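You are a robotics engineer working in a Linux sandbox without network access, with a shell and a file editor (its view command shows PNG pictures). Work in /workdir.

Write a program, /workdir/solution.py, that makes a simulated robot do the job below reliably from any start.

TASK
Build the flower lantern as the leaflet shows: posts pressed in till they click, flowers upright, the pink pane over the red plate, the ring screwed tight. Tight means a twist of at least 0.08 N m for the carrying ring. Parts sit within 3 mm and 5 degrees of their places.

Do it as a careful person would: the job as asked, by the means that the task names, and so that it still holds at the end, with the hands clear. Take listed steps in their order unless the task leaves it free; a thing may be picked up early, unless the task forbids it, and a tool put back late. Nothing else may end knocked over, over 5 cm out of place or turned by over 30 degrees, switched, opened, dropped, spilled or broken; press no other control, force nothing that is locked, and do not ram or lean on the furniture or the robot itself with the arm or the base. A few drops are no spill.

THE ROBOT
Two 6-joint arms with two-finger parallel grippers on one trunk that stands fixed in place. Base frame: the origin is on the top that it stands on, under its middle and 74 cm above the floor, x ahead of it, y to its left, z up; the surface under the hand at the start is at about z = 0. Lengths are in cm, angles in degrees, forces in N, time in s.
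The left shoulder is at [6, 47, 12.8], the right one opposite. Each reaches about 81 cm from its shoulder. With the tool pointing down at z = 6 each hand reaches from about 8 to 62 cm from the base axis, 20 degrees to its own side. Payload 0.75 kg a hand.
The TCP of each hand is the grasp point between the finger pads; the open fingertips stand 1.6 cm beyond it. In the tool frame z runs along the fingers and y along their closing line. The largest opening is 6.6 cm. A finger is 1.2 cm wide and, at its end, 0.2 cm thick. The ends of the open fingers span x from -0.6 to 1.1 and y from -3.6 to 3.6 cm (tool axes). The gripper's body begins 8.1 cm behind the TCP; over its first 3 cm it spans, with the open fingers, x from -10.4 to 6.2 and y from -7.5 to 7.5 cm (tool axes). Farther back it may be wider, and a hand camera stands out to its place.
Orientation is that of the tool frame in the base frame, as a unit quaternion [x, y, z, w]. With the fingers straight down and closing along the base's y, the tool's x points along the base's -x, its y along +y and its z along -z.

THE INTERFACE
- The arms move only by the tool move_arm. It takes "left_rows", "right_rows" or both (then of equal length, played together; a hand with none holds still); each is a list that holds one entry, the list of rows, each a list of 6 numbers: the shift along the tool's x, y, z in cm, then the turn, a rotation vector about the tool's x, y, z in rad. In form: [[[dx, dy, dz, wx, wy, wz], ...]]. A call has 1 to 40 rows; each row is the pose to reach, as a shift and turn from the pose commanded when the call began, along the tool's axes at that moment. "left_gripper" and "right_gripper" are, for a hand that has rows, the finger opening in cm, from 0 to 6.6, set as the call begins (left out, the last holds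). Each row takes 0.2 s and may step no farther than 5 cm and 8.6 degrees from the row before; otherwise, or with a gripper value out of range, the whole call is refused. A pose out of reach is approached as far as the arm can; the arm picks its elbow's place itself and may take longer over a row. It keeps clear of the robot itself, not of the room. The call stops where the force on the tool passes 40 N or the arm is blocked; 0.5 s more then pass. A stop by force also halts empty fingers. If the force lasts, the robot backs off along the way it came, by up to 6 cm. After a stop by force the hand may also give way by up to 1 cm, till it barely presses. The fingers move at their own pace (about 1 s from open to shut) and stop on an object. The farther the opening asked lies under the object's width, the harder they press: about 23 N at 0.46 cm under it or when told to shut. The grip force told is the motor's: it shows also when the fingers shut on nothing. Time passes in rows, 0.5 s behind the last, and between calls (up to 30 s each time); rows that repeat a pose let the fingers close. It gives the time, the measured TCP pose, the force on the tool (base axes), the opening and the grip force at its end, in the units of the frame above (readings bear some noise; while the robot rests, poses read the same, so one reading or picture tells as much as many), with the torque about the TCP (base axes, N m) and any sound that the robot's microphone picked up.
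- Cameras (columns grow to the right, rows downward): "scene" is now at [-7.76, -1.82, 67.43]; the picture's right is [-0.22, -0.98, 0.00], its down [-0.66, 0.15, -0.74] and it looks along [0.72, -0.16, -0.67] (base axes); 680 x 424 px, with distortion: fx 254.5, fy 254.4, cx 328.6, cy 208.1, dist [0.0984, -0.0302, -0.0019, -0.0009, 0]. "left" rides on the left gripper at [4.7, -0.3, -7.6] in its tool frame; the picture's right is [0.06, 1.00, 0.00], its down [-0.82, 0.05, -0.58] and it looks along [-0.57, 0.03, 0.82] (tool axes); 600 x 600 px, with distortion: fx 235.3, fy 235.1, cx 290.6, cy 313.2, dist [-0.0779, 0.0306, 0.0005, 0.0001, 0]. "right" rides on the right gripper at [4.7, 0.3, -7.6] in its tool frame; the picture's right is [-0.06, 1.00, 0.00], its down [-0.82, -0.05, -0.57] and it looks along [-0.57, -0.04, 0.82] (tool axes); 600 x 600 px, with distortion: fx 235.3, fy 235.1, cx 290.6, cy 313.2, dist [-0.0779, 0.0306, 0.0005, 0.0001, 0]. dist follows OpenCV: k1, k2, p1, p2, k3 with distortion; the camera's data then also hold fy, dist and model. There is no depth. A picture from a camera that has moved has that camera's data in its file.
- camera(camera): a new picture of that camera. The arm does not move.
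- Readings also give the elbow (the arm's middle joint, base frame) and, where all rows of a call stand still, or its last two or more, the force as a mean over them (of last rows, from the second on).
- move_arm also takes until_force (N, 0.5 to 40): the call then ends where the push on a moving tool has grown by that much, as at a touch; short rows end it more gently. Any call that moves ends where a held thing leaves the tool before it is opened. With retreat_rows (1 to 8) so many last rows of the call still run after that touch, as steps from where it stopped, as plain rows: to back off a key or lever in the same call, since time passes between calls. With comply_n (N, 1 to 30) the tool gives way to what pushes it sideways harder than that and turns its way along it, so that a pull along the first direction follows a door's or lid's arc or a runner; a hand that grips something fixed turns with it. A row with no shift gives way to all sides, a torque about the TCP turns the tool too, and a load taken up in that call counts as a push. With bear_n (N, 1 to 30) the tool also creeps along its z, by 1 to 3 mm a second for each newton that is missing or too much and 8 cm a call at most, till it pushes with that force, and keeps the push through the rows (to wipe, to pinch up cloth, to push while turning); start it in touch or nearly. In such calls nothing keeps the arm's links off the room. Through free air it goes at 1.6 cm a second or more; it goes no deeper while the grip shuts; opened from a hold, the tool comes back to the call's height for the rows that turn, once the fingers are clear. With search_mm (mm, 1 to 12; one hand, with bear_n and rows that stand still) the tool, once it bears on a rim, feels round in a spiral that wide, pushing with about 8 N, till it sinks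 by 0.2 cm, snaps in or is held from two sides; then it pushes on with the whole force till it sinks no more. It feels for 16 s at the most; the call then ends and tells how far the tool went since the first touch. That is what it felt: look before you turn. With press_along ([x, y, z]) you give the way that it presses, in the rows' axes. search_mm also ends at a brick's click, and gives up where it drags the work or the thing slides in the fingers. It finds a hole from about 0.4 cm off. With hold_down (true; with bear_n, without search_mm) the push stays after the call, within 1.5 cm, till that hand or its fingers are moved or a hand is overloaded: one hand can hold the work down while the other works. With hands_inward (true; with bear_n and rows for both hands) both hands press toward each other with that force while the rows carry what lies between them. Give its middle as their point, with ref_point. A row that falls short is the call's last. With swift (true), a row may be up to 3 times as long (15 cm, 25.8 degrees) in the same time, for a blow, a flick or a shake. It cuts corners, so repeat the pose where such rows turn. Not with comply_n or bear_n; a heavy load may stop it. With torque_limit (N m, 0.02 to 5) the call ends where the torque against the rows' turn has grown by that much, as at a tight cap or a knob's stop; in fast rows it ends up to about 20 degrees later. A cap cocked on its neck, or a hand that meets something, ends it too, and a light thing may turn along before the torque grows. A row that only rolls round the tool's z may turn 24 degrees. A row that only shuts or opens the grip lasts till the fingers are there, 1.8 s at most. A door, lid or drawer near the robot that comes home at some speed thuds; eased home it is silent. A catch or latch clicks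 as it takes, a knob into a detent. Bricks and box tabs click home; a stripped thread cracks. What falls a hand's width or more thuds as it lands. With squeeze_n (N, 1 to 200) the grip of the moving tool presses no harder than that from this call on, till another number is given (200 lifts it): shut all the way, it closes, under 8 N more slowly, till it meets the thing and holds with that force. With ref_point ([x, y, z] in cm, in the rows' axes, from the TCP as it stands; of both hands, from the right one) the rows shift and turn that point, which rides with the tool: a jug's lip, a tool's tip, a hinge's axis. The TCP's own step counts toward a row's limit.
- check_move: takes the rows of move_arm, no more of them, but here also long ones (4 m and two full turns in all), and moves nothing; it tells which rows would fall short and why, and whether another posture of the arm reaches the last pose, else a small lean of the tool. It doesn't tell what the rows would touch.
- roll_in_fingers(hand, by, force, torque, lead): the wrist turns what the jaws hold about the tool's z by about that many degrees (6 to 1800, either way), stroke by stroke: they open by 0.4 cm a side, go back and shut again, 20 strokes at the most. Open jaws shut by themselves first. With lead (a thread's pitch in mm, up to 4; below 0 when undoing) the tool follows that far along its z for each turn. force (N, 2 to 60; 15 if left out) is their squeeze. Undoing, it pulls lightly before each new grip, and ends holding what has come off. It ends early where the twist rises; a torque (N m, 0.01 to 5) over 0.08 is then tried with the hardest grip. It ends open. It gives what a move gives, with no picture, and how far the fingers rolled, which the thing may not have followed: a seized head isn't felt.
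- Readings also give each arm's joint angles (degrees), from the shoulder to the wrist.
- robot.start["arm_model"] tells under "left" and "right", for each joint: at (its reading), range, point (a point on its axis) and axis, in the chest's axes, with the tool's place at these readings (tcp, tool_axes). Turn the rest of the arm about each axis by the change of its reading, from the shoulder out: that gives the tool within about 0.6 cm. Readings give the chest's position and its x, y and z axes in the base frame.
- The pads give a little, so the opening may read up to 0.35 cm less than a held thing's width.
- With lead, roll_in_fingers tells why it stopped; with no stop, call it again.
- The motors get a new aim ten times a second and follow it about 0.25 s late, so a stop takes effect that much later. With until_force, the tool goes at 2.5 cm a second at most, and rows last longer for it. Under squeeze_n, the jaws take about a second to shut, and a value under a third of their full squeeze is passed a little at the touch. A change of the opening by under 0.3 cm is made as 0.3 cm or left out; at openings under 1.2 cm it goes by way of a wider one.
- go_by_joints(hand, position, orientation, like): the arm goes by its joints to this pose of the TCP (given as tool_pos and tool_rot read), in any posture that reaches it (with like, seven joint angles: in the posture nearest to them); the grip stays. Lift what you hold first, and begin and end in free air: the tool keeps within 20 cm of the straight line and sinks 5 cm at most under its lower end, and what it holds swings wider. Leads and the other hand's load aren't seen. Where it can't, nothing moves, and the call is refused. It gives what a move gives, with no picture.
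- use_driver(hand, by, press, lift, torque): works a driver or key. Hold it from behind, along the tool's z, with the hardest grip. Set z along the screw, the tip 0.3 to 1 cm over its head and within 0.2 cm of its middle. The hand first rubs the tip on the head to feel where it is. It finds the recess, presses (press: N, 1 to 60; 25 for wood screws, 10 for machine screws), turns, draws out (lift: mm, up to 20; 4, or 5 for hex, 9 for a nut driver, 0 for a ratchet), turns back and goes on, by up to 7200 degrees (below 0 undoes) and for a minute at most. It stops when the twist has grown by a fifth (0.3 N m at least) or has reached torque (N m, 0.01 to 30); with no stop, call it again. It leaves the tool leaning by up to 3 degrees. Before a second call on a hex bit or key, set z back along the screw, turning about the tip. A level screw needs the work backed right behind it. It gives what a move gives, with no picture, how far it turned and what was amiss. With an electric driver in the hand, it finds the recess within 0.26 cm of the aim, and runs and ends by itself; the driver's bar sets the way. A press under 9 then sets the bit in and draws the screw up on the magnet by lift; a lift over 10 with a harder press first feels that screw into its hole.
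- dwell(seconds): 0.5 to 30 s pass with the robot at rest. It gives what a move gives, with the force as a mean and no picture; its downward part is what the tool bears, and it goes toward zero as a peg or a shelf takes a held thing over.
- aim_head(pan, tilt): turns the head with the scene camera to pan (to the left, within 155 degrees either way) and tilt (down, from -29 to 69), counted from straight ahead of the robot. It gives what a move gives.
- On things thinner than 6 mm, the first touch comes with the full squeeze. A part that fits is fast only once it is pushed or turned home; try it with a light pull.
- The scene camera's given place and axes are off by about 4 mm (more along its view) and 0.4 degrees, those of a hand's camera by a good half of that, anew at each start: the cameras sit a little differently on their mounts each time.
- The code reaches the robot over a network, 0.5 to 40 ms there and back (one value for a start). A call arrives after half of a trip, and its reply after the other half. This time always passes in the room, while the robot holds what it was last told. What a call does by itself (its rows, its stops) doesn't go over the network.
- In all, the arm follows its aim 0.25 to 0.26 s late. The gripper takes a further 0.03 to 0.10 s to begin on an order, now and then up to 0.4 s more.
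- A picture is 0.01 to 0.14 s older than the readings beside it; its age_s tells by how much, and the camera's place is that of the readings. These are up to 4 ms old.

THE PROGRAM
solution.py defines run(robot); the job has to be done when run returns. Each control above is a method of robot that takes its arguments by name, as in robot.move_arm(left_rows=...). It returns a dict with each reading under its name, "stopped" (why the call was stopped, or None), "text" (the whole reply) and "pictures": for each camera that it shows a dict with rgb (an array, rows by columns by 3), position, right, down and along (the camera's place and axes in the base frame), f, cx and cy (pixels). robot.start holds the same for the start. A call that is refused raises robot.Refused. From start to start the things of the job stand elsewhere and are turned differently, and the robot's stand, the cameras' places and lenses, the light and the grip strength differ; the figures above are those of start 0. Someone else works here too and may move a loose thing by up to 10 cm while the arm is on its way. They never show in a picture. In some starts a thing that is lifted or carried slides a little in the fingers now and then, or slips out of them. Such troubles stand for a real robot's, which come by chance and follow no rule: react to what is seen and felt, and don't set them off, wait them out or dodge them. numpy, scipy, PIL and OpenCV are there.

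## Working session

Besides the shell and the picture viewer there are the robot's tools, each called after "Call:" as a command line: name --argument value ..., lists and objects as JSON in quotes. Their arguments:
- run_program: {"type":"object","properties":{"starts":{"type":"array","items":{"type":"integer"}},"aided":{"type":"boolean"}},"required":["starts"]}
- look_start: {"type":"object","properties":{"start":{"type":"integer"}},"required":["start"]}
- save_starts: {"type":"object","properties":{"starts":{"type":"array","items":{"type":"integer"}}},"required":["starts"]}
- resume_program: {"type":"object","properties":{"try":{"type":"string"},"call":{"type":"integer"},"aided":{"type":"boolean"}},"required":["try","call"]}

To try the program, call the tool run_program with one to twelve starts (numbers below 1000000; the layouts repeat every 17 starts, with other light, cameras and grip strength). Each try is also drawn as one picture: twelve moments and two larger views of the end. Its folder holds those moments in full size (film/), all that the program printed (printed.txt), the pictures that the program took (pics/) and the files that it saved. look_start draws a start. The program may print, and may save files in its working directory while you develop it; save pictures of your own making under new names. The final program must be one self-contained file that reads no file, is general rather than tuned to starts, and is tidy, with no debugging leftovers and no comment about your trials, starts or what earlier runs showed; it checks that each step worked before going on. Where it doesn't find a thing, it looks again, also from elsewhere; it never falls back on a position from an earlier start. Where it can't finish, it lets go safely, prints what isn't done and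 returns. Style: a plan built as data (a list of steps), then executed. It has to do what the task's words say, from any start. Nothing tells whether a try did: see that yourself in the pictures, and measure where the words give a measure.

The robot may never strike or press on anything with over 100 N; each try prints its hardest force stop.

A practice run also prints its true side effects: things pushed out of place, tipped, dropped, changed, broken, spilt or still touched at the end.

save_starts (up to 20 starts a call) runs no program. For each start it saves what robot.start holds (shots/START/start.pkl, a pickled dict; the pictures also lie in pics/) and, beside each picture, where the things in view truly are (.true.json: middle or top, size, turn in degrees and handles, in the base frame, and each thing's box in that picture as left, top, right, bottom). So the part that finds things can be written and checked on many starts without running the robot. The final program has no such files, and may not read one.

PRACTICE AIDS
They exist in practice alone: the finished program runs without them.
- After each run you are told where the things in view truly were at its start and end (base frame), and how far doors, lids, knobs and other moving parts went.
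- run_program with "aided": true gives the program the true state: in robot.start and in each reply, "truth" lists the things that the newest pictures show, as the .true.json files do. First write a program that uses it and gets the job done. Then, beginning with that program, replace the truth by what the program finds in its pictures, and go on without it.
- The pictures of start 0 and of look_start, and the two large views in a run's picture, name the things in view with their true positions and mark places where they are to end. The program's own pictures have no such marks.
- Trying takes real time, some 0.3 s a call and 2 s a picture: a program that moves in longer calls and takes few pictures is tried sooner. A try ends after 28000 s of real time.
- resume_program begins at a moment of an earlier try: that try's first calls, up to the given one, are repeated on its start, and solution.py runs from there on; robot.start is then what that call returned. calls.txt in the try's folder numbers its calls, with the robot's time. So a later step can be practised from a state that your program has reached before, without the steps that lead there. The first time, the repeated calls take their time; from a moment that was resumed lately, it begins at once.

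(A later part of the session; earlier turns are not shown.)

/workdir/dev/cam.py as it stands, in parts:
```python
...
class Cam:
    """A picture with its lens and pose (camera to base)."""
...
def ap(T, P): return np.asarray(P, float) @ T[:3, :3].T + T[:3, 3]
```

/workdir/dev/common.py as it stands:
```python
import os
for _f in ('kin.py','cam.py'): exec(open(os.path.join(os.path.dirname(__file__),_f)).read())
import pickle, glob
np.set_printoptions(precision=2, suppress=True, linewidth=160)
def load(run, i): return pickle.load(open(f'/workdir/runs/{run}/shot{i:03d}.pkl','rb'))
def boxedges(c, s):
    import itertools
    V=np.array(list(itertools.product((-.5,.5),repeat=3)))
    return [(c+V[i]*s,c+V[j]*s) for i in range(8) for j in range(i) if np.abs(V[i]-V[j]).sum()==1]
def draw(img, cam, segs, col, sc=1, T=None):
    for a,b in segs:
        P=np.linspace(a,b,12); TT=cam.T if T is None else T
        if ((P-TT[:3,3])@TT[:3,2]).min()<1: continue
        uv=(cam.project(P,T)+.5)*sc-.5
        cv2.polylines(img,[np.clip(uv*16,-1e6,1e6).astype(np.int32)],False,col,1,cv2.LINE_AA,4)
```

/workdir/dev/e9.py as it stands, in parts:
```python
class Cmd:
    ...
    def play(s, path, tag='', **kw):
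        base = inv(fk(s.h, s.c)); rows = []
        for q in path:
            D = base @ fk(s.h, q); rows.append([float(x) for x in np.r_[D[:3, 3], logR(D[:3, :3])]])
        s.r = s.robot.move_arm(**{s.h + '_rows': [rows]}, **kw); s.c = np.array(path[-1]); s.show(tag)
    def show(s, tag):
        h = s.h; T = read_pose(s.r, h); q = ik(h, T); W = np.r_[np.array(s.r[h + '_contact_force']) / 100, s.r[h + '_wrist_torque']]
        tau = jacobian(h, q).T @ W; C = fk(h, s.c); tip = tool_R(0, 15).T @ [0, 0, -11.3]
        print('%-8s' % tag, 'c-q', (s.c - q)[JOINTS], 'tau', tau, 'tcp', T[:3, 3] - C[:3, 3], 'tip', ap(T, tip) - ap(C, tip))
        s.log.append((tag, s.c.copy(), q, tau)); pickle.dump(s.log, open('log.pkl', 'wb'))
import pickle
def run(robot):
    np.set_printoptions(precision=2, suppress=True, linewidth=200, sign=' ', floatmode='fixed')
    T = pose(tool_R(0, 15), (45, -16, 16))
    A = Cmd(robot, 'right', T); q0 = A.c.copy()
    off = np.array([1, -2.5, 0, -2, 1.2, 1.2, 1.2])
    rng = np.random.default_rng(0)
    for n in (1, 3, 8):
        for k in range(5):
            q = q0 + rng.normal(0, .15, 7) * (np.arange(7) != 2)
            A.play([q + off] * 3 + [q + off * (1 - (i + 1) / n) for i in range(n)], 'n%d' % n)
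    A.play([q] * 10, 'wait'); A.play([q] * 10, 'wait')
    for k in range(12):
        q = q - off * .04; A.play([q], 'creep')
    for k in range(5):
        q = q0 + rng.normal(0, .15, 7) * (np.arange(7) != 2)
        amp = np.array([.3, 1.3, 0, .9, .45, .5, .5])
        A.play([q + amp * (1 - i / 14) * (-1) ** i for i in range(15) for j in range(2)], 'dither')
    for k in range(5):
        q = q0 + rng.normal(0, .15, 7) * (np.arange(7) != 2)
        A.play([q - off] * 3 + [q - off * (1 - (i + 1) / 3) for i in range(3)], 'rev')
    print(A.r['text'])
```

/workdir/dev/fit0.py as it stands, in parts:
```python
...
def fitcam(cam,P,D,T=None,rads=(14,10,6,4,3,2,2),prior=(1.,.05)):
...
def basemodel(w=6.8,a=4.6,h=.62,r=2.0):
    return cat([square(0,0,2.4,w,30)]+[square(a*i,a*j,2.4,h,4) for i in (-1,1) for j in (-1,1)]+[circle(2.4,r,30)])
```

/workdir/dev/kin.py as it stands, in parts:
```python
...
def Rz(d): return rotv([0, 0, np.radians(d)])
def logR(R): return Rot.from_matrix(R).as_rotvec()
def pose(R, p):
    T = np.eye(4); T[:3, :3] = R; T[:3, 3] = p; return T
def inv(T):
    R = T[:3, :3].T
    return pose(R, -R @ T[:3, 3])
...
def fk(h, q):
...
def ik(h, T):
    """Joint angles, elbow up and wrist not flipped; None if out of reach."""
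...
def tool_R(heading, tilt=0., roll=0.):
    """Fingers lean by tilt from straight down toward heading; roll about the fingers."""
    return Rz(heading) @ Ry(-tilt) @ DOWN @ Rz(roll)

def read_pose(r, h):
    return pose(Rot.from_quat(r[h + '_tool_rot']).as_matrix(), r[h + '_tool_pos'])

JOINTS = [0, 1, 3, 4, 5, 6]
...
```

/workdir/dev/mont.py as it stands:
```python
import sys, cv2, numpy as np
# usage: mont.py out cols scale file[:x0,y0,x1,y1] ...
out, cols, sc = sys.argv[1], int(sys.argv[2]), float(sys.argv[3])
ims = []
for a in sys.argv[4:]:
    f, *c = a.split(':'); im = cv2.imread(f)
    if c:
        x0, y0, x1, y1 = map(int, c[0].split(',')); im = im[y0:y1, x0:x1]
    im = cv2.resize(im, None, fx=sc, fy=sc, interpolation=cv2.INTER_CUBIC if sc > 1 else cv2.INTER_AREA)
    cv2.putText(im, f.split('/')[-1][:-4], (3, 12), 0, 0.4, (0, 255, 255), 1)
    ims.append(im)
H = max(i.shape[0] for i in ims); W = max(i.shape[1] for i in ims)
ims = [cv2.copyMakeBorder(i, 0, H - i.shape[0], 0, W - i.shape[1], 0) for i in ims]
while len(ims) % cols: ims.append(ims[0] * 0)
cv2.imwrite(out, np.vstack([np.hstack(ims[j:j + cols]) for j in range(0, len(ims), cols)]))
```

Call:
run_program --starts '[0]' --aided true

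```text
start 0: the program ran to its end; ended at 60 s after 43 calls; force stops 0; side effects: none; picture: runs/014_start0/film.png
truly, at the start (base frame, cm): lantern base middle [42.7, -1.8, 1.2], turned 169.0 degrees; blue flower pane middle [41.5, 21.2, 6.5], turned 86.0 degrees; yellow flower pane middle [54.3, 20.4, 6.5], turned 86.0 degrees; green flower pane middle [35.1, 21.6, 6.5], turned 86.0 degrees; pink flower pane middle [47.9, 20.8, 6.5], turned 86.0 degrees; lantern roof middle [49.1, -38.2, 4.3], turned 85.0 degrees; grooved corner post middle [37.5, -43.0, 7.5], turned 86.0 degrees; grooved corner post middle [37.9, -37.4, 7.5], turned 86.0 degrees; grooved corner post middle [38.4, -31.9, 7.5], turned 86.0 degrees; grooved corner post middle [38.8, -26.3, 7.5], turned 86.0 degrees; carrying ring middle [39.6, 33.3, 3.1], turned 86.0 degrees; post rack board middle [47.1, -35.3, 1.2], turned 86.0 degrees; flower lantern leaflet middle [17.5, -8.7, 13.3], turned 90.0 degrees; pane rack board middle [45.2, 26.0, 1.4], turned 86.0 degrees
truly, at the end (base frame, cm): lantern base middle [42.7, -1.8, 1.2], turned 169.0 degrees; blue flower pane middle [41.5, 21.2, 6.5], turned 86.0 degrees; yellow flower pane middle [54.3, 20.4, 6.5], turned 86.0 degrees; green flower pane middle [35.1, 21.6, 6.5], turned 86.0 degrees; pink flower pane middle [47.9, 20.8, 6.5], turned 86.0 degrees; lantern roof middle [49.1, -38.2, 4.3], turned 85.0 degrees; grooved corner post middle [37.5, -43.0, 7.5], turned 86.0 degrees; grooved corner post middle [37.9, -37.4, 7.5], turned 86.0 degrees; grooved corner post middle [38.4, -31.9, 7.5], turned 86.0 degrees; grooved corner post middle [38.8, -26.3, 7.5], turned 86.0 degrees; carrying ring middle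 [39.6, 33.3, 3.1], turned 86.0 degrees; post rack board middle [47.1, -35.3, 1.2], turned 86.0 degrees; flower lantern leaflet middle [17.5, -8.7, 13.3], turned 90.0 degrees; pane rack board middle [45.2, 26.0, 1.4], turned 86.0 degrees
-0.40 -0.26] c-j [-0.09 -0.59 -0.00 -0.37 -0.30 -0.15] tcp [-0.20  0.05 -0.47] tip [-0.37 -0.01 -0.47]
still    c-q [-0.08 -0.47 -0.05 -0.32 -0.38 -0.25] c-j [ 0.01 -0.59 -0.00 -0.37 -0.30 -0.15] tcp [-0.20  0.04 -0.48] tip [-0.37 -0.02 -0.48]
stepx    c-q [-0.06 -0.42 -0.15 -0.32 -0.32 -0.24] c-j [ 0.01 -0.59 -0.00 -0.37 -0.30 -0.15] tcp [-0.21  0.01 -0.49] tip [-0.38 -0.05 -0.49]
stepx    c-q [-0.09 -0.41 -0.32 -0.30 -0.17 -0.31] c-j [-0.04 -0.51 -0.22 -0.36 -0.27 -0.20] tcp [-0.24  0.02 -0.57] tip [-0.41 -0.04 -0.57]
stepx    c-q [-0.14 -0.34 -0.45 -0.29 -0.12 -0.36] c-j [-0.08 -0.54 -0.24 -0.35 -0.23 -0.25] tcp [-0.29  0.02 -0.58] tip [-0.46 -0.04 -0.58]
stepx    c-q [-0.10 -0.43 -0.49 -0.31 -0.14 -0.22] c-j [-0.12 -0.56 -0.35 -0.34 -0.20 -0.21] tcp [-0.29 -0.01 -0.69] tip [-0.49 -0.10 -0.69]
stepx    c-q [-0.11 -0.57 -0.42 -0.39 -0.16 -0.21] c-j [-0.16 -0.68 -0.37 -0.33 -0.17 -0.26] tcp [-0.29  0.03 -0.77] tip [-0.51 -0.06 -0.77]
stepx    c-q [-0.06 -0.49 -0.51 -0.39 -0.14 -0.17] c-j [-0.10 -0.61 -0.49 -0.32 -0.13 -0.21] tcp [-0.29 -0.02 -0.76] tip [-0.51 -0.11 -0.76]
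stepx    c-q [-0.12 -0.56 -0.36 -0.30 -0.16 -0.24] c-j [-0.15 -0.63 -0.31 -0.31 -0.10 -0.26] tcp [-0.26  0.04 -0.72] tip [-0.46 -0.05 -0.72]
stepx    c-q [-0.17 -0.48 -0.46 -0.30 -0.14 -0.29] c-j [-0.19 -0.56 -0.42 -0.30 -0.07 -0.31] tcp [-0.31  0.04 -0.71] tip [-0.51 -0.05 -0.71]
stepx    c-q [-0.14 -0.42 -0.66 -0.29  0.00 -0.29] c-j [-0.13 -0.58 -0.54 -0.29 -0.03 -0.26] tcp [-0.32  0.00 -0.77] tip [-0.52 -0.09 -0.77]
stepx    c-q [-0.09 -0.35 -0.79 -0.30  0.07 -0.25] c-j [-0.07 -0.50 -0.56 -0.28  0.00 -0.21] tcp [-0.32 -0.05 -0.78] tip [-0.52 -0.14 -0.78]
stepx    c-q [-0.12 -0.30 -0.84 -0.29  0.07 -0.28] c-j [-0.11 -0.43 -0.68 -0.27  0.03 -0.26] tcp [-0.35 -0.05 -0.77] tip [-0.55 -0.14 -0.77]
stepx    c-q [-0.09 -0.37 -0.86 -0.29  0.15 -0.27] c-j [-0.05 -0.55 -0.70 -0.26  0.07 -0.21] tcp [-0.32 -0.05 -0.83] tip [-0.52 -0.14 -0.83]
stepx    c-q [ 0.01 -0.39 -0.78 -0.21  0.21 -0.18] c-j [ 0.00 -0.57 -0.62 -0.25  0.10 -0.16] tcp [-0.21 -0.10 -0.80] tip [-0.38 -0.19 -0.80]
stepx    c-q [-0.03 -0.38 -0.73 -0.21  0.14 -0.21] c-j [-0.04 -0.59 -0.54 -0.24  0.04 -0.21] tcp [-0.23 -0.08 -0.76] tip [-0.40 -0.17 -0.76]
stepx    c-q [-0.10 -0.36 -0.69 -0.20  0.07 -0.27] c-j [-0.08 -0.52 -0.46 -0.22 -0.13 -0.26] tcp [-0.27 -0.04 -0.73] tip [-0.44 -0.13 -0.73]
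stepx    c-q [-0.14 -0.31 -0.75 -0.19  0.08 -0.31] c-j [-0.12 -0.44 -0.58 -0.21 -0.09 -0.31] tcp [-0.31 -0.03 -0.72] tip [-0.48 -0.12 -0.72]
```

```bash
cd /workdir; head -30 $(ls -d runs/* | tail -1)/printed.txt
```

```text
gbj      c-q [-0.07 -0.10 -1.02 -0.34 -0.24  0.16] c-j [ 0.01 -0.19 -1.10 -0.37 -0.10  0.25] tcp [-0.47 -0.21 -0.71] tip [-0.71 -0.35 -0.71]
same     c-q [-0.20  0.24 -0.79 -0.21  0.20 -0.45] c-j [-0.19  0.11 -0.60 -0.17  0.10 -0.35] tcp [-0.35  0.01 -0.26] tip [-0.43  0.02 -0.26]
same     c-q [-0.28 -0.10 -0.25 -0.21 -0.17 -0.48] c-j [-0.29 -0.19 -0.20 -0.17 -0.20 -0.45] tcp [-0.31  0.13 -0.26] tip [-0.41  0.11 -0.26]
same     c-q [-0.16 -0.38  0.16 -0.08 -0.27 -0.26] c-j [-0.09 -0.49  0.20 -0.17 -0.30 -0.25] tcp [-0.11  0.12 -0.26] tip [-0.19  0.08 -0.26]
same     c-q [-0.36 -0.20  0.09 -0.14 -0.49 -0.29] c-j [-0.29 -0.29  0.10 -0.27 -0.40 -0.25] tcp [-0.31  0.19 -0.16] tip [-0.41  0.15 -0.16]
same     c-q [-0.04 -0.22 -0.20 -0.51 -0.13 -0.07] c-j [-0.09 -0.39 -0.00 -0.47 -0.20  0.05] tcp [-0.22  0.07 -0.35] tip [-0.37  0.07 -0.35]
same     c-q [-0.06 -0.29 -0.41 -0.43 -0.09  0.10] c-j [-0.09 -0.39 -0.30 -0.47 -0.10  0.05] tcp [-0.26  0.02 -0.52] tip [-0.43 -0.03 -0.52]
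same     c-q [-0.32 -0.20 -0.40 -0.13  0.02 -0.23] c-j [-0.29 -0.29 -0.40 -0.27  0.10 -0.15] tcp [-0.31  0.15 -0.42] tip [-0.41  0.10 -0.42]
same     c-q [ 0.02 -0.23 -0.15 -0.56 -0.13  0.35] c-j [ 0.01 -0.29 -0.20 -0.47  0.00  0.25] tcp [-0.18  0.05 -0.33] tip [-0.33  0.04 -0.33]
dx       c-q [ 0.07 -0.06 -0.40 -0.48 -0.13  0.37] c-j [ 0.11 -0.19 -0.40 -0.47 -0.10  0.35] tcp [-0.22 -0.07 -0.32] tip [-0.37 -0.10 -0.32]
dx       c-q [-0.17 -0.48  0.24 -0.19 -0.30  0.11] c-j [-0.22 -0.54  0.33 -0.17 -0.28  0.12] tcp [-0.12  0.17 -0.31] tip [-0.22  0.12 -0.31]
dx       c-q [-0.15 -0.37  0.00 -0.16 -0.21 -0.24] c-j [-0.14 -0.40  0.06 -0.16 -0.16 -0.21] tcp [-0.15  0.10 -0.34] tip [-0.25  0.06 -0.34]
dx       c-q [-0.19 -0.13 -0.20 -0.24 -0.18 -0.26] c-j [-0.17 -0.25 -0.11 -0.25 -0.24 -0.14] tcp [-0.25  0.09 -0.25] tip [-0.35  0.07 -0.25]
dx       c-q [-0.17 -0.27 -0.19 -0.08 -0.18 -0.06] c-j [-0.20 -0.41 -0.08 -0.15 -0.12 -0.07] tcp [-0.20  0.05 -0.36] tip [-0.30 -0.02 -0.36]
dx       c-q [-0.14 -0.08 -0.46 -0.21  0.02 -0.49] c-j [-0.12 -0.26 -0.35 -0.24 -0.00 -0.41] tcp [-0.25  0.03 -0.35] tip [-0.35  0.02 -0.35]
dx       c-q [-0.06 -0.23 -0.19 -0.49 -0.15 -0.21] c-j [-0.05 -0.32 -0.12 -0.53 -0.08 -0.14] tcp [-0.23  0.08 -0.35] tip [-0.38  0.09 -0.35]
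dx       c-q [-0.34 -0.48  0.12 -0.06 -0.31 -0.22] c-j [-0.37 -0.57  0.11 -0.13 -0.26 -0.17] tcp [-0.22  0.22 -0.37] tip [-0.32  0.15 -0.37]
hold     c-q [ 0.00 -0.25 -0.35 -0.25  0.12 -0.24] c-j [ 0.01 -0.39 -0.20 -0.27  0.10 -0.15] tcp [-0.12  0.00 -0.43] tip [-0.22 -0.02 -0.43]
hold     c-q [-0.12 -0.13 -0.47 -0.07  0.10 -0.28] c-j [-0.09 -0.29 -0.30 -0.07  0.10 -0.25] tcp [-0.19  0.00 -0.38] tip [-0.27 -0.04 -0.38]
hold     c-q [-0.21 -0.26 -0.27 -0.16 -0.03 -0.11] c-j [-0.19 -0.39 -0.20 -0.27  0.00 -0.05] tcp [-0.23  0.11 -0.40] tip [-0.33  0.06 -0.40]
hold     c-q [-0.06 -0.36 -0.17 -0.28 -0.08  0.20] c-j [ 0.01 -0.49 -0.00 -0.37 -0.20  0.25] tcp [-0.15  0.05 -0.43] tip [-0.28 -0.00 -0.43]
hold     c-q [-0.08 -0.36 -0.13 -0.27 -0.14  0.07] c-j [-0.09 -0.39 -0.10 -0.27  0.00  0.15] tcp [-0.16  0.06 -0.41] tip [-0.29  0.01 -0.41]
hold     c-q [-0.10 -0.39 -0.08 -0.32 -0.27 -0.28] c-j [-0.09 -0.49 -0.00 -0.37 -0.30 -0.15] tcp [-0.20  0.07 -0.42] tip [-0.35  0.03 -0.42]
still    c-q [-0.09 -0.38 -0.12 -0.32 -0.24 -0.28] c-j [-0.09 -0.49 -0.00 -0.37 -0.30 -0.15] tcp [-0.20  0.06 -0.43] tip [-0.35  0.02 -0.43]
still    c-q [-0.08 -0.37 -0.17 -0.32 -0.20 -0.27] c-j [-0.09 -0.59 -0.00 -0.37 -0.30 -0.15] tcp [-0.20  0.05 -0.45] tip [-0.35  0.01 -0.45]
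still    c-q [-0.09 -0.49 -0.01 -0.32 -0.40 -0.26] c-j [-0.09 -0.59 -0.00 -0.37 -0.30 -0.15] tcp [-0.20  0.05 -0.47] tip [-0.37 -0.01 -0.47]
still    c-q [-0.08 -0.47 -0.05 -0.32 -0.38 -0.25] c-j [ 0.01 -0.59 -0.00 -0.37 -0.30 -0.15] tcp [-0.20  0.04 -0.48] tip [-0.37 -0.02 -0.48]
stepx    c-q [-0.06 -0.42 -0.15 -0.32 -0.32 -0.24] c-j [ 0.01 -0.59 -0.00 -0.37 -0.30 -0.15] tcp [-0.21  0.01 -0.49] tip [-0.38 -0.05 -0.49]
stepx    c-q [-0.09 -0.41 -0.32 -0.30 -0.17 -0.31] c-j [-0.04 -0.51 -0.22 -0.36 -0.27 -0.20] tcp [-0.24  0.02 -0.57] tip [-0.41 -0.04 -0.57]
stepx    c-q [-0.14 -0.34 -0.45 -0.29 -0.12 -0.36] c-j [-0.08 -0.54 -0.24 -0.35 -0.23 -0.25] tcp [-0.29  0.02 -0.58] tip [-0.46 -0.04 -0.58]
```

```bash
cd /workdir/dev; python - <<'EOF'
s=open('e9.py').read()
s=s[:s.index('def run(robot)')]
s+='''def run(robot):
    np.set_printoptions(precision=2, suppress=True, linewidth=200, sign=' ', floatmode='fixed')
    robot.move_arm(left_rows=[[[0, 3 * k, 0, 0, 0, 0] for k in range(1, 8)]])
    T = pose(tool_R(40, 20), (44, -2, 12))
    A = Cmd(robot, 'right', T); q0 = A.c.copy(); out = []
    def rec(tag):
        out.append((tag, A.c.copy(), {k: v for k, v in A.r.items() if k not in ('pictures', 'truth')}, robot.camera(camera='right')['pictures']['right'])); pickle.dump(out, open('out.pkl', 'wb'))
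    off = np.array([1, -2.5, 0, -2, 1.2, 1.2, 1.2]); n = 3; q = q0
    for k in range(8):
        A.play([q + off] * 3 + [q + off * (1 - (i + 1) / n) for i in range(n)] + [q] * 2, 'same'); rec('same')
    for k in range(8):
        A.play([q + off * .6] * 2 + [q + off * .6 * (1 - (i + 1) / 16) for i in range(16)], 'slow'); rec('slow')
    for k in range(8):
        amp = np.array([.3, 1.3, 0, .9, .45, .5, .5])
        A.play([q + amp * (1 - i / 14) * (-1) ** i for i in range(15) for j in range(2)], 'dither'); rec('dither')
'''
open('e11.py','w').write(s)
EOF
cat kin.py cam.py e11.py > ../solution.py
cat > t.py <<'EOF'
from fit0 import *
import sys
np.set_printoptions(precision=2, suppress=True, linewidth=200, sign=' ', floatmode='fixed')
out=pickle.load(open(sorted(glob.glob('/workdir/runs/*/out.pkl'))[-1],'rb'))
P,D=basemodel(a=4.7); B=pose(Rz(169),(42.7,-1.8,0)); P=ap(B,P); D=D@B[:3,:3].T
M=None; v=lambda A,B:np.r_[A[:3,3]-B[:3,3],np.degrees(logR(A[:3,:3]@B[:3,:3].T))]
for tag,c,r,pic in out:
    cam=Cam(pic); T,x,res,ok,_,_=fitcam(cam,P,D); Rd=read_pose(r,'right')
    if M is None: M=inv(cam.T)@Rd; T0=T@M; C0=cam.T@M; R0=Rd
    print('%-7s'%tag,'true',v(T@M,T0),'pic',v(cam.T@M,C0),'read',v(Rd,R0),'%.2f'%np.median(np.abs(res)))
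EOF
```

```text
(no output)
```

Call:
run_program --starts '[0]' --aided true

```text
start 0: the program ran to its end; ended at 107 s after 50 calls; force stops 0; side effects: none; picture: runs/015_start0/film.png
truly, at the start (base frame, cm): lantern base middle [42.7, -1.8, 1.2], turned 169.0 degrees; blue flower pane middle [41.5, 21.2, 6.5], turned 86.0 degrees; yellow flower pane middle [54.3, 20.4, 6.5], turned 86.0 degrees; green flower pane middle [35.1, 21.6, 6.5], turned 86.0 degrees; pink flower pane middle [47.9, 20.8, 6.5], turned 86.0 degrees; lantern roof middle [49.1, -38.2, 4.3], turned 85.0 degrees; grooved corner post middle [37.5, -43.0, 7.5], turned 86.0 degrees; grooved corner post middle [37.9, -37.4, 7.5], turned 86.0 degrees; grooved corner post middle [38.4, -31.9, 7.5], turned 86.0 degrees; grooved corner post middle [38.8, -26.3, 7.5], turned 86.0 degrees; carrying ring middle [39.6, 33.3, 3.1], turned 86.0 degrees; post rack board middle [47.1, -35.3, 1.2], turned 86.0 degrees; flower lantern leaflet middle [17.5, -8.7, 13.3], turned 90.0 degrees; pane rack board middle [45.2, 26.0, 1.4], turned 86.0 degrees
truly, at the end (base frame, cm): lantern base middle [42.7, -1.8, 1.2], turned 169.0 degrees; flameless votive light middle [63.4, 25.9, 2.5], turned 104.0 degrees; blue flower pane middle [41.5, 21.2, 6.5], turned 86.0 degrees; yellow flower pane middle [54.3, 20.4, 6.5], turned 86.0 degrees; green flower pane middle [35.1, 21.6, 6.5], turned 86.0 degrees; pink flower pane middle [47.9, 20.8, 6.5], turned 86.0 degrees; lantern roof middle [49.1, -38.2, 4.3], turned 85.0 degrees; grooved corner post middle [37.5, -43.0, 7.5], turned 86.0 degrees; grooved corner post middle [37.9, -37.4, 7.5], turned 86.0 degrees; grooved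 corner post middle [38.4, -31.9, 7.5], turned 86.0 degrees; grooved corner post middle [38.8, -26.3, 7.5], turned 86.0 degrees; carrying ring middle [39.6, 33.3, 3.1], turned 86.0 degrees; pane rack board middle [45.2, 26.0, 1.4], turned 86.0 degrees; flower lantern leaflet middle [17.5, -8.7, 13.3], turned 90.0 degrees; post rack board middle [47.1, -35.3, 1.2], turned 86.0 degrees
 0.16 -0.20] tau [ 0.42 -1.76 -1.04  0.18 -0.19  0.05] tcp [-0.18 -0.02 -0.70] tip [-0.30 -0.10 -0.71]
same     c-q [-0.06  0.03 -0.74 -0.15  0.11 -0.05] tau [-0.30 -2.14 -1.10 -0.07 -0.06  0.01] tcp [-0.24 -0.12 -0.43] tip [-0.34 -0.19 -0.44]
slow     c-q [-0.22 -0.11 -0.65 -0.09  0.40 -0.13] tau [ 0.08 -2.37 -1.56  0.10 -0.19  0.09] tcp [-0.27  0.07 -0.48] tip [-0.34  0.03 -0.49]
slow     c-q [-0.08 -0.26 -0.34 -0.32 -0.05 -0.06] tau [-0.13 -1.82 -0.97  0.03  0.07  0.07] tcp [-0.24  0.00 -0.50] tip [-0.37 -0.06 -0.51]
slow     c-q [-0.18 -0.27 -0.53 -0.26  0.00 -0.03] tau [-0.04 -1.92 -0.87  0.08  0.23  0.07] tcp [-0.34  0.01 -0.62] tip [-0.48 -0.08 -0.63]
slow     c-q [-0.08 -0.34 -0.62 -0.16  0.10 -0.12] tau [ 0.25  0.69  2.86  0.25  2.03  0.03] tcp [-0.24 -0.08 -0.74] tip [-0.38 -0.19 -0.75]
slow     c-q [-0.17 -0.47 -0.41 -0.10 -0.15 -0.21] tau [ 0.10 -0.28  2.11  0.15  1.96  0.06] tcp [-0.29 -0.04 -0.76] tip [-0.44 -0.18 -0.78]
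slow     c-q [ 0.07 -0.43 -0.30 -0.56  0.07  0.30] tau [-0.25 -0.70  0.58  0.07  0.68  0.07] tcp [-0.15 -0.01 -0.64] tip [-0.31 -0.05 -0.65]
slow     c-q [-0.09 -0.39 -0.39 -0.40  0.04  0.10] tau [ 0.25 -1.89 -1.73  0.11 -0.52  0.04] tcp [-0.26  0.03 -0.65] tip [-0.41 -0.04 -0.66]
slow     c-q [-0.16 -0.49 -0.24 -0.19 -0.23 -0.27] tau [-0.04 -1.10  0.05  0.10  0.50  0.05] tcp [-0.28  0.00 -0.69] tip [-0.44 -0.11 -0.71]
dither   c-q [-0.07 -1.39 -0.13 -0.00 -0.40 -0.08] tau [ 0.41 -1.06 -3.01  0.11 -2.02  0.00] tcp [-0.19 -0.13 -1.55] tip [-0.43 -0.42 -1.58]
dither   c-q [ 0.07 -1.23 -0.64 -0.01  0.07  0.30] tau [ 0.01 -1.09 -3.11  0.04 -2.12  0.01] tcp [-0.11 -0.25 -1.66] tip [-0.32 -0.54 -1.68]
dither   c-q [-0.03 -0.93 -0.26 -0.12 -0.26 -0.11] tau [-0.13 -1.49 -1.99 -0.16 -0.93 -0.03] tcp [-0.18 -0.12 -1.15] tip [-0.38 -0.32 -1.17]
dither   c-q [ 0.00 -1.31 -0.45  0.00 -0.16 -0.13] tau [-0.52  1.61  1.68 -0.03  0.61  0.01] tcp [-0.16 -0.21 -1.64] tip [-0.40 -0.50 -1.67]
dither   c-q [ 0.03 -1.09 -0.50  0.04 -0.07 -0.22] tau [-0.20  1.19  1.73 -0.14  0.82 -0.06] tcp [-0.12 -0.22 -1.44] tip [-0.33 -0.47 -1.46]
dither   c-q [ 0.05 -1.11 -0.34  0.01  0.06  0.06] tau [-0.20 -0.69 -2.76 -0.06 -1.95  0.01] tcp [-0.05 -0.14 -1.35] tip [-0.22 -0.36 -1.37]
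dither   c-q [-0.08 -0.93 -0.69 -0.09  0.29  0.20] tau [ 0.33 -1.09 -2.51  0.13 -1.54  0.08] tcp [-0.21 -0.08 -1.36] tip [-0.38 -0.28 -1.38]
dither   c-q [ 0.14 -1.16 -0.48 -0.23  0.11  0.07] tau [ 0.06 -1.21 -3.48 -0.20 -2.35 -0.07] tcp [-0.06 -0.19 -1.49] tip [-0.28 -0.40 -1.51]
```

```bash
cd /workdir/dev; python t.py
```

```text
same    true [ 0.00  0.00  0.00  0.00  0.00  0.00] pic [ 0.00  0.00  0.00  0.00  0.00  0.00] read [ 0.00  0.00  0.00  0.00  0.00  0.00] 0.13
same    true [-0.02  0.07 -0.14 -0.15  0.04  0.32] pic [-0.03  0.06 -0.18 -0.19  0.01  0.30] read [-0.03  0.10 -0.16 -0.15 -0.08  0.34] 0.14
same    true [-0.17  0.06  0.09 -0.03 -0.14  0.13] pic [-0.17  0.07  0.07 -0.04 -0.17  0.12] read [-0.18  0.08  0.09  0.02 -0.11  0.10] 0.12
same    true [-0.07 -0.10 -0.17 -0.07 -0.11  0.34] pic [-0.08 -0.08 -0.15 -0.09 -0.12  0.33] read [-0.08 -0.07 -0.16 -0.01 -0.14  0.35] 0.11
same    true [-0.11 -0.10 -0.31 -0.19  0.13  0.22] pic [-0.11 -0.11 -0.31 -0.23  0.10  0.17] read [-0.11 -0.09 -0.32 -0.18  0.05  0.20] 0.13
same    true [-0.08 -0.00 -0.09  0.09  0.15  0.29] pic [-0.09  0.01 -0.09  0.09  0.13  0.28] read [-0.08  0.01 -0.07  0.18  0.06  0.25] 0.13
same    true [-0.04 -0.05 -0.26 -0.01  0.07  0.20] pic [-0.04 -0.04 -0.26 -0.06  0.04  0.18] read [-0.04 -0.03 -0.28 -0.02 -0.01  0.11] 0.13
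same    true [-0.09 -0.14 -0.03 -0.03 -0.10  0.22] pic [-0.07 -0.13 -0.03 -0.07 -0.10  0.21] read [-0.10 -0.13 -0.01  0.01 -0.14  0.24] 0.12
slow    true [-0.12  0.03 -0.07  0.12 -0.25  0.40] pic [-0.13  0.02 -0.10  0.10 -0.24  0.36] read [-0.13  0.06 -0.06  0.17 -0.32  0.36] 0.12
slow    true [-0.10 -0.03 -0.07  0.00  0.02  0.18] pic [-0.09 -0.03 -0.07 -0.03  0.01  0.16] read [-0.10 -0.01 -0.08  0.07  0.03  0.23] 0.14
slow    true [-0.17 -0.04 -0.21 -0.11  0.12  0.41] pic [-0.17 -0.02 -0.21 -0.17  0.10  0.38] read [-0.20  0.00 -0.20 -0.09  0.07  0.36] 0.11
slow    true [-0.10 -0.10 -0.32 -0.16  0.23  0.32] pic [-0.11 -0.10 -0.34 -0.18  0.19  0.28] read [-0.10 -0.09 -0.32 -0.18  0.05  0.20] 0.11
slow    true [-0.14 -0.06 -0.34 -0.29  0.20  0.30] pic [-0.15 -0.06 -0.36 -0.30  0.16  0.27] read [-0.15 -0.05 -0.34 -0.33  0.12  0.19] 0.11
slow    true [-0.02 -0.06 -0.23  0.06  0.21  0.33] pic [-0.05 -0.06 -0.25  0.01  0.16  0.31] read [-0.01 -0.02 -0.22  0.13  0.15  0.40] 0.12
slow    true [-0.12  0.01 -0.23 -0.08  0.06  0.37] pic [-0.11  0.01 -0.22 -0.09  0.08  0.37] read [-0.12  0.02 -0.23  0.02  0.11  0.38] 0.11
slow    true [-0.12 -0.03 -0.27 -0.22  0.29  0.06] pic [-0.12 -0.03 -0.28 -0.26  0.24  0.03] read [-0.14 -0.01 -0.27 -0.20  0.17  0.10] 0.12
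dither  true [-0.03 -0.17 -1.13 -1.09  0.62  0.25] pic [-0.06 -0.17 -1.15 -1.12  0.61  0.24] read [-0.05 -0.14 -1.13 -1.11  0.58  0.21] 0.13
dither  true [ 0.05 -0.26 -1.22 -1.14  0.53  0.42] pic [ 0.02 -0.27 -1.24 -1.12  0.48  0.41] read [ 0.03 -0.26 -1.24 -1.10  0.44  0.45] 0.12
dither  true [-0.03 -0.15 -0.73 -0.58  0.39  0.15] pic [-0.03 -0.15 -0.73 -0.62  0.38  0.14] read [-0.04 -0.13 -0.73 -0.66  0.38  0.14] 0.13
dither  true [ 0.01 -0.24 -1.22 -1.13  0.70  0.20] pic [ 0.00 -0.22 -1.22 -1.13  0.66  0.17] read [-0.02 -0.22 -1.22 -1.09  0.59  0.10] 0.12
dither  true [ 0.05 -0.26 -1.03 -0.94  0.52  0.10] pic [ 0.00 -0.28 -1.03 -0.94  0.46  0.08] read [ 0.02 -0.23 -1.02 -0.89  0.42 -0.00] 0.12
dither  true [ 0.10 -0.18 -0.94 -0.73  0.27  0.26] pic [ 0.09 -0.20 -0.92 -0.78  0.21  0.20] read [ 0.09 -0.15 -0.93 -0.74  0.21  0.26] 0.14
dither  true [-0.05 -0.10 -0.94 -0.69  0.31  0.50] pic [-0.09 -0.11 -0.97 -0.67  0.22  0.47] read [-0.07 -0.09 -0.94 -0.66  0.22  0.52] 0.13
dither  true [ 0.11 -0.22 -1.09 -0.77  0.42  0.20] pic [ 0.10 -0.23 -1.11 -0.77  0.36  0.18] read [ 0.08 -0.20 -1.07 -0.70  0.49  0.14] 0.13
```

```bash
cd /workdir/dev; python - <<'EOF'
s=open('e9.py').read()
s=s[:s.index('def run(robot)')]
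s=s.replace("print('%-8s' % tag, 'c-q', (s.c - q)[JOINTS], 'tau', tau, 'tcp', T[:3, 3] - C[:3, 3], 'tip', ap(T, tip) - ap(C, tip))","s.tip = ap(T, tip); s.ctip = ap(C, tip); s.T = T; s.C = C")
s+='''def run(robot):
    np.set_printoptions(precision=2, suppress=True, linewidth=250, sign=' ', floatmode='fixed')
    T = pose(tool_R(0, 15), (42, -16, 16))
    A = Cmd(robot, 'right', T); q0 = A.c.copy()
    off = np.array([1, -2.5, 0, -2, 1.2, 1.2, 1.2]); n = 3; q = q0
    for j, st in ((0, .05), (4, .1), (5, .1), (3, .15)):
        A.play([q0 + off] * 3 + [q0 + off * (1 - (i + 1) / n) for i in range(n)] + [q0] * 5)
        t0 = A.tip; c0 = A.ctip; out = []
        u = (ap(fk('right', q0 + np.eye(7)[j] * .1), tool_R(0, 15).T @ [0, 0, -11.3]) - c0)[:2]; u /= np.linalg.norm(u)
        for k in list(range(-1, -7, -1)) + list(range(-5, 7)):
            A.play([q0 + np.eye(7)[j] * st * k]); d = (A.tip - t0)[:2]
            out.append([(A.ctip - c0)[:2] @ u, d @ u, d @ [-u[1], u[0]], (A.tip - t0)[2]])
        print('joint', j); print(np.array(out).T)
    robot.move_arm(right_rows=[[[0] * 6]], right_gripper=0)
    for z in (12, 8, 4.5):
        A.play([ik('right', pose(tool_R(0, 0), (42, -16, z)))] if z < 12 else [ik('right', pose(tool_R(0, 15 - 5 * i), (42, -16, 16 - i * 4 / 3))) for i in (1, 2, 3)])
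    for z in list(np.arange(3, -1.6, -.3)) + list(np.arange(-1.2, 4, .4)):
        A.play([ik('right', pose(tool_R(0, 0), (42, -16, z)))])
        print('%.1f' % z, A.T[:3, 3], A.r['right_contact_force'], A.r['right_wrist_torque'], A.r['stopped'])
'''
open('e12.py','w').write(s)
EOF
cat kin.py cam.py e12.py > ../solution.py
```

```text
(no output)
```

Call:
run_program --starts '[0]' --aided true

```text
start 0: the program ran to its end; ended at 90 s after 110 calls; force stops 1, the hardest at 50 N; side effects: none; picture: runs/016_start0/film.png
truly, at the start (base frame, cm): lantern base middle [42.7, -1.8, 1.2], turned 169.0 degrees; blue flower pane middle [41.5, 21.2, 6.5], turned 86.0 degrees; yellow flower pane middle [54.3, 20.4, 6.5], turned 86.0 degrees; green flower pane middle [35.1, 21.6, 6.5], turned 86.0 degrees; pink flower pane middle [47.9, 20.8, 6.5], turned 86.0 degrees; lantern roof middle [49.1, -38.2, 4.3], turned 85.0 degrees; grooved corner post middle [37.5, -43.0, 7.5], turned 86.0 degrees; grooved corner post middle [37.9, -37.4, 7.5], turned 86.0 degrees; grooved corner post middle [38.4, -31.9, 7.5], turned 86.0 degrees; grooved corner post middle [38.8, -26.3, 7.5], turned 86.0 degrees; carrying ring middle [39.6, 33.3, 3.1], turned 86.0 degrees; post rack board middle [47.1, -35.3, 1.2], turned 86.0 degrees; flower lantern leaflet middle [17.5, -8.7, 13.3], turned 90.0 degrees; pane rack board middle [45.2, 26.0, 1.4], turned 86.0 degrees
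truly, at the end (base frame, cm): lantern base middle [42.7, -1.8, 1.2], turned 169.0 degrees; blue flower pane middle [41.5, 21.2, 6.5], turned 86.0 degrees; yellow flower pane middle [54.3, 20.4, 6.5], turned 86.0 degrees; green flower pane middle [35.1, 21.6, 6.5], turned 86.0 degrees; pink flower pane middle [47.9, 20.8, 6.5], turned 86.0 degrees; lantern roof middle [49.1, -38.2, 4.3], turned 85.0 degrees; grooved corner post middle [37.5, -43.0, 7.5], turned 86.0 degrees; grooved corner post middle [37.9, -37.4, 7.5], turned 86.0 degrees; grooved corner post middle [38.4, -31.9, 7.5], turned 86.0 degrees; grooved corner post middle [38.8, -26.3, 7.5], turned 86.0 degrees; carrying ring middle [39.6, 33.3, 3.1], turned 86.0 degrees; post rack board middle [47.1, -35.3, 1.2], turned 86.0 degrees; flower lantern leaflet middle [17.5, -8.7, 13.3], turned 90.0 degrees; pane rack board middle [45.2, 26.0, 1.4], turned 86.0 degrees
7  0.05 -0.01 -0.11 -0.12 -0.21 -0.14 -0.13 -0.07  0.09  0.11  0.26  0.31  0.40  0.54  0.59]
 [ 0.05  0.06  0.07  0.08  0.13  0.16  0.16  0.18  0.17  0.18  0.18  0.15  0.17  0.17  0.18  0.20  0.19  0.20]
 [-0.04 -0.14 -0.15 -0.05  0.00  0.08  0.08  0.08 -0.03 -0.04 -0.12 -0.25 -0.27 -0.42 -0.47 -0.54 -0.71 -0.76]]
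3.0 [ 41.83 -16.00   2.66] [0.8, 0.5, 4.4] [-0.23, 0.2, 0.04] None
2.7 [ 41.83 -15.98   2.42] [0.4, 1.2, 4.0] [-0.26, 0.17, 0.01] None
2.4 [ 41.81 -16.00   2.13] [2.1, 0.7, 5.0] [-0.26, 0.21, 0.03] None
2.1 [ 41.77 -16.04   1.85] [0.8, 0.7, 4.1] [-0.21, 0.19, 0.02] None
1.8 [ 41.76 -16.05   1.75] [5.1, 3.7, 11.9] [-0.36, 0.34, 0.07] None
1.5 [ 41.75 -16.05   1.75] [0.8, 1.5, 15.5] [-0.33, 0.41, 0.08] None
1.2 [ 41.75 -16.05   1.75] [-0.8, -1.0, 19.5] [-0.37, 0.43, 0.08] None
0.9 [ 41.75 -16.05   1.75] [-4.0, -3.3, 22.3] [-0.39, 0.49, 0.08] None
0.6 [ 41.74 -16.05   1.74] [-6.4, -5.3, 29.3] [-0.45, 0.61, 0.09] None
0.3 [ 41.74 -16.05   1.74] [-7.8, -5.6, 31.9] [-0.49, 0.65, 0.12] None
0.0 [ 41.74 -16.05   1.74] [-8.9, -7.3, 37.1] [-0.56, 0.75, 0.06] None
-0.3 [ 41.74 -16.23   1.76] [-1.0, -0.7, 0.5] [-0.24, 0.09, 0.04] stopped in row 1 (right hand): the force on the tool passed its limit at 50 N (the readings are from after the stop); the commanded pose is now the measured one
-0.6 [ 41.83 -16.16   1.78] [-1.8, -2.2, 3.8] [-0.25, 0.15, 0.05] None
-0.9 [ 41.83 -16.14   1.77] [-4.3, -4.2, 6.6] [-0.29, 0.24, 0.06] None
-1.2 [ 41.83 -16.14   1.76] [-1.2, -2.2, 13.3] [-0.32, 0.42, 0.03] None
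-1.5 [ 41.82 -16.13   1.76] [-2.4, -1.6, 19.0] [-0.38, 0.53, 0.1] None
-1.2 [ 41.82 -16.14   1.76] [-2.8, -2.8, 13.5] [-0.13, 0.24, 0.07] None
-0.8 [ 41.83 -16.14   1.76] [-6.0, -6.2, 7.3] [0.09, -0.19, 0.06] None
-0.4 [ 41.83 -16.14   1.77] [0.1, -0.5, 1.5] [0.17, -0.16, 0.03] None
0.0 [ 41.73 -16.25   1.78] [-2.7, -3.6, -2.3] [0.17, -0.31, 0.05] None
0.4 [ 41.61 -16.37   1.82] [-1.7, -2.5, -4.5] [0.15, -0.21, 0.04] None
0.8 [ 41.58 -16.38   1.94] [-0.2, -1.3, -6.3] [0.15, -0.29, 0.05] None
1.2 [ 41.53 -16.43   2.20] [2.2, 1.3, -7.8] [0.19, -0.28, 0.03] None
1.6 [ 41.53 -16.43   2.55] [2.1, 1.3, -7.4] [0.14, -0.29, 0.04] None
2.0 [ 41.61 -16.39   2.97] [1.4, 1.6, -7.1] [0.15, -0.26, 0.03] None
2.4 [ 41.68 -16.33   3.36] [2.1, 1.3, -7.7] [0.13, -0.29, 0.02] None
2.8 [ 41.63 -16.34   3.79] [2.2, 1.7, -7.6] [0.13, -0.3, 0.04] None
3.2 [ 41.62 -16.36   4.26] [1.3, 1.8, -7.0] [0.13, -0.27, 0.03] None
3.6 [ 41.59 -16.37   4.58] [1.9, 1.3, -6.5] [0.15, -0.28, 0.04] None
```

```bash
cd /workdir; head -22 $(ls -d runs/* | tail -1)/printed.txt
```

```text
joint 0
[[-0.04 -0.08 -0.12 -0.17 -0.21 -0.25 -0.21 -0.17 -0.12 -0.08 -0.04  0.00  0.04  0.08  0.12  0.17  0.21  0.25]
 [-0.01 -0.04 -0.05 -0.20 -0.20 -0.38 -0.33 -0.33 -0.33 -0.33 -0.33 -0.32 -0.32 -0.26 -0.25 -0.25 -0.12 -0.12]
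 [ 0.01  0.03  0.03  0.03  0.03 -0.09 -0.12 -0.12 -0.12 -0.12 -0.12 -0.10 -0.10 -0.10 -0.09 -0.09 -0.06 -0.06]
 [-0.02 -0.05 -0.06 -0.16 -0.17 -0.18 -0.23 -0.24 -0.25 -0.26 -0.26 -0.27 -0.27 -0.29 -0.29 -0.30 -0.28 -0.29]]
joint 4
[[-0.05 -0.10 -0.16 -0.21 -0.26 -0.31 -0.26 -0.21 -0.16 -0.10 -0.05  0.00  0.05  0.10  0.16  0.21  0.26  0.31]
 [ 0.01 -0.05 -0.06 -0.06 -0.07 -0.39 -0.39 -0.24 -0.24 -0.24 -0.26 -0.26 -0.22 -0.23  0.07  0.07  0.07  0.07]
 [ 0.02  0.04  0.07  0.07  0.07  0.09  0.09  0.27  0.27  0.26  0.25  0.25  0.23  0.24  0.21  0.20  0.20  0.20]
 [-0.02 -0.04 -0.06 -0.07 -0.08 -0.07 -0.08 -0.22 -0.22 -0.22 -0.30 -0.30 -0.30 -0.31 -0.35 -0.35 -0.35 -0.36]]
joint 5
[[-0.05 -0.11 -0.16 -0.21 -0.27 -0.32 -0.27 -0.21 -0.16 -0.11 -0.05  0.00  0.05  0.11  0.16  0.21  0.27  0.32]
 [ 0.09  0.10  0.10  0.11 -0.12 -0.09 -0.09 -0.10 -0.07 -0.07 -0.02 -0.01  0.23  0.23  0.42  0.45  0.44  0.44]
 [-0.00  0.00  0.00  0.04  0.10  0.12  0.12  0.10  0.13  0.12  0.10  0.09 -0.02  0.01 -0.00 -0.02 -0.01 -0.01]
 [-0.09 -0.11 -0.12 -0.17 -0.16 -0.17 -0.19 -0.20 -0.20 -0.21 -0.25 -0.27 -0.33 -0.33 -0.34 -0.34 -0.34 -0.35]]
joint 3
[[-0.09 -0.18 -0.28 -0.37 -0.46 -0.55 -0.46 -0.37 -0.28 -0.18 -0.09  0.00  0.09  0.19  0.28  0.37  0.46  0.56]
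 [ 0.04  0.07  0.07  0.05 -0.01 -0.11 -0.12 -0.21 -0.14 -0.13 -0.07  0.09  0.11  0.26  0.31  0.40  0.54  0.59]
 [ 0.05  0.06  0.07  0.08  0.13  0.16  0.16  0.18  0.17  0.18  0.18  0.15  0.17  0.17  0.18  0.20  0.19  0.20]
 [-0.04 -0.14 -0.15 -0.05  0.00  0.08  0.08  0.08 -0.03 -0.04 -0.12 -0.25 -0.27 -0.42 -0.47 -0.54 -0.71 -0.76]]
3.0 [ 41.83 -16.00   2.66] [0.8, 0.5, 4.4] [-0.23, 0.2, 0.04] None
2.7 [ 41.83 -15.98   2.42] [0.4, 1.2, 4.0] [-0.26, 0.17, 0.01] None
```

```bash
cd /workdir; R7=runs/007_start0/pics; ls runs/008_start0/pics/*.png | tr '\n' ' '; python dev/mont.py v/a.png 4 2 $R7/009_right.png:180,80,420,380 $R7/014_right.png:180,80,420,380 $R7/019_right.png:180,80,420,380 $R7/025_left.png:180,80,420,380 $R7/026_right.png:180,80,420,380 $R7/029_left.png:180,80,420,380 runs/004_start0/pics/004_left.png:180,0,420,300 runs/004_start0/pics/013_left.png:160,100,400,400
```

```text
runs/008_start0/pics/000_left.png runs/008_start0/pics/000_right.png runs/008_start0/pics/000_scene.png runs/008_start0/pics/011_right.png runs/008_start0/pics/014_right.png runs/008_start0/pics/017_right.png runs/008_start0/pics/019_right.png runs/008_start0/pics/023_left.png runs/008_start0/pics/024_right.png runs/008_start0/pics/027_left.png runs/008_start0/pics/029_left.png runs/008_start0/pics/031_left.png runs/008_start0/pics/043_left.png runs/008_start0/pics/046_left.png runs/008_start0/pics/053_left.png runs/008_start0/pics/056_left.png runs/008_start0/pics/059_left.png runs/008_start0/pics/064_right.png runs/008_start0/pics/069_right.png 
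```

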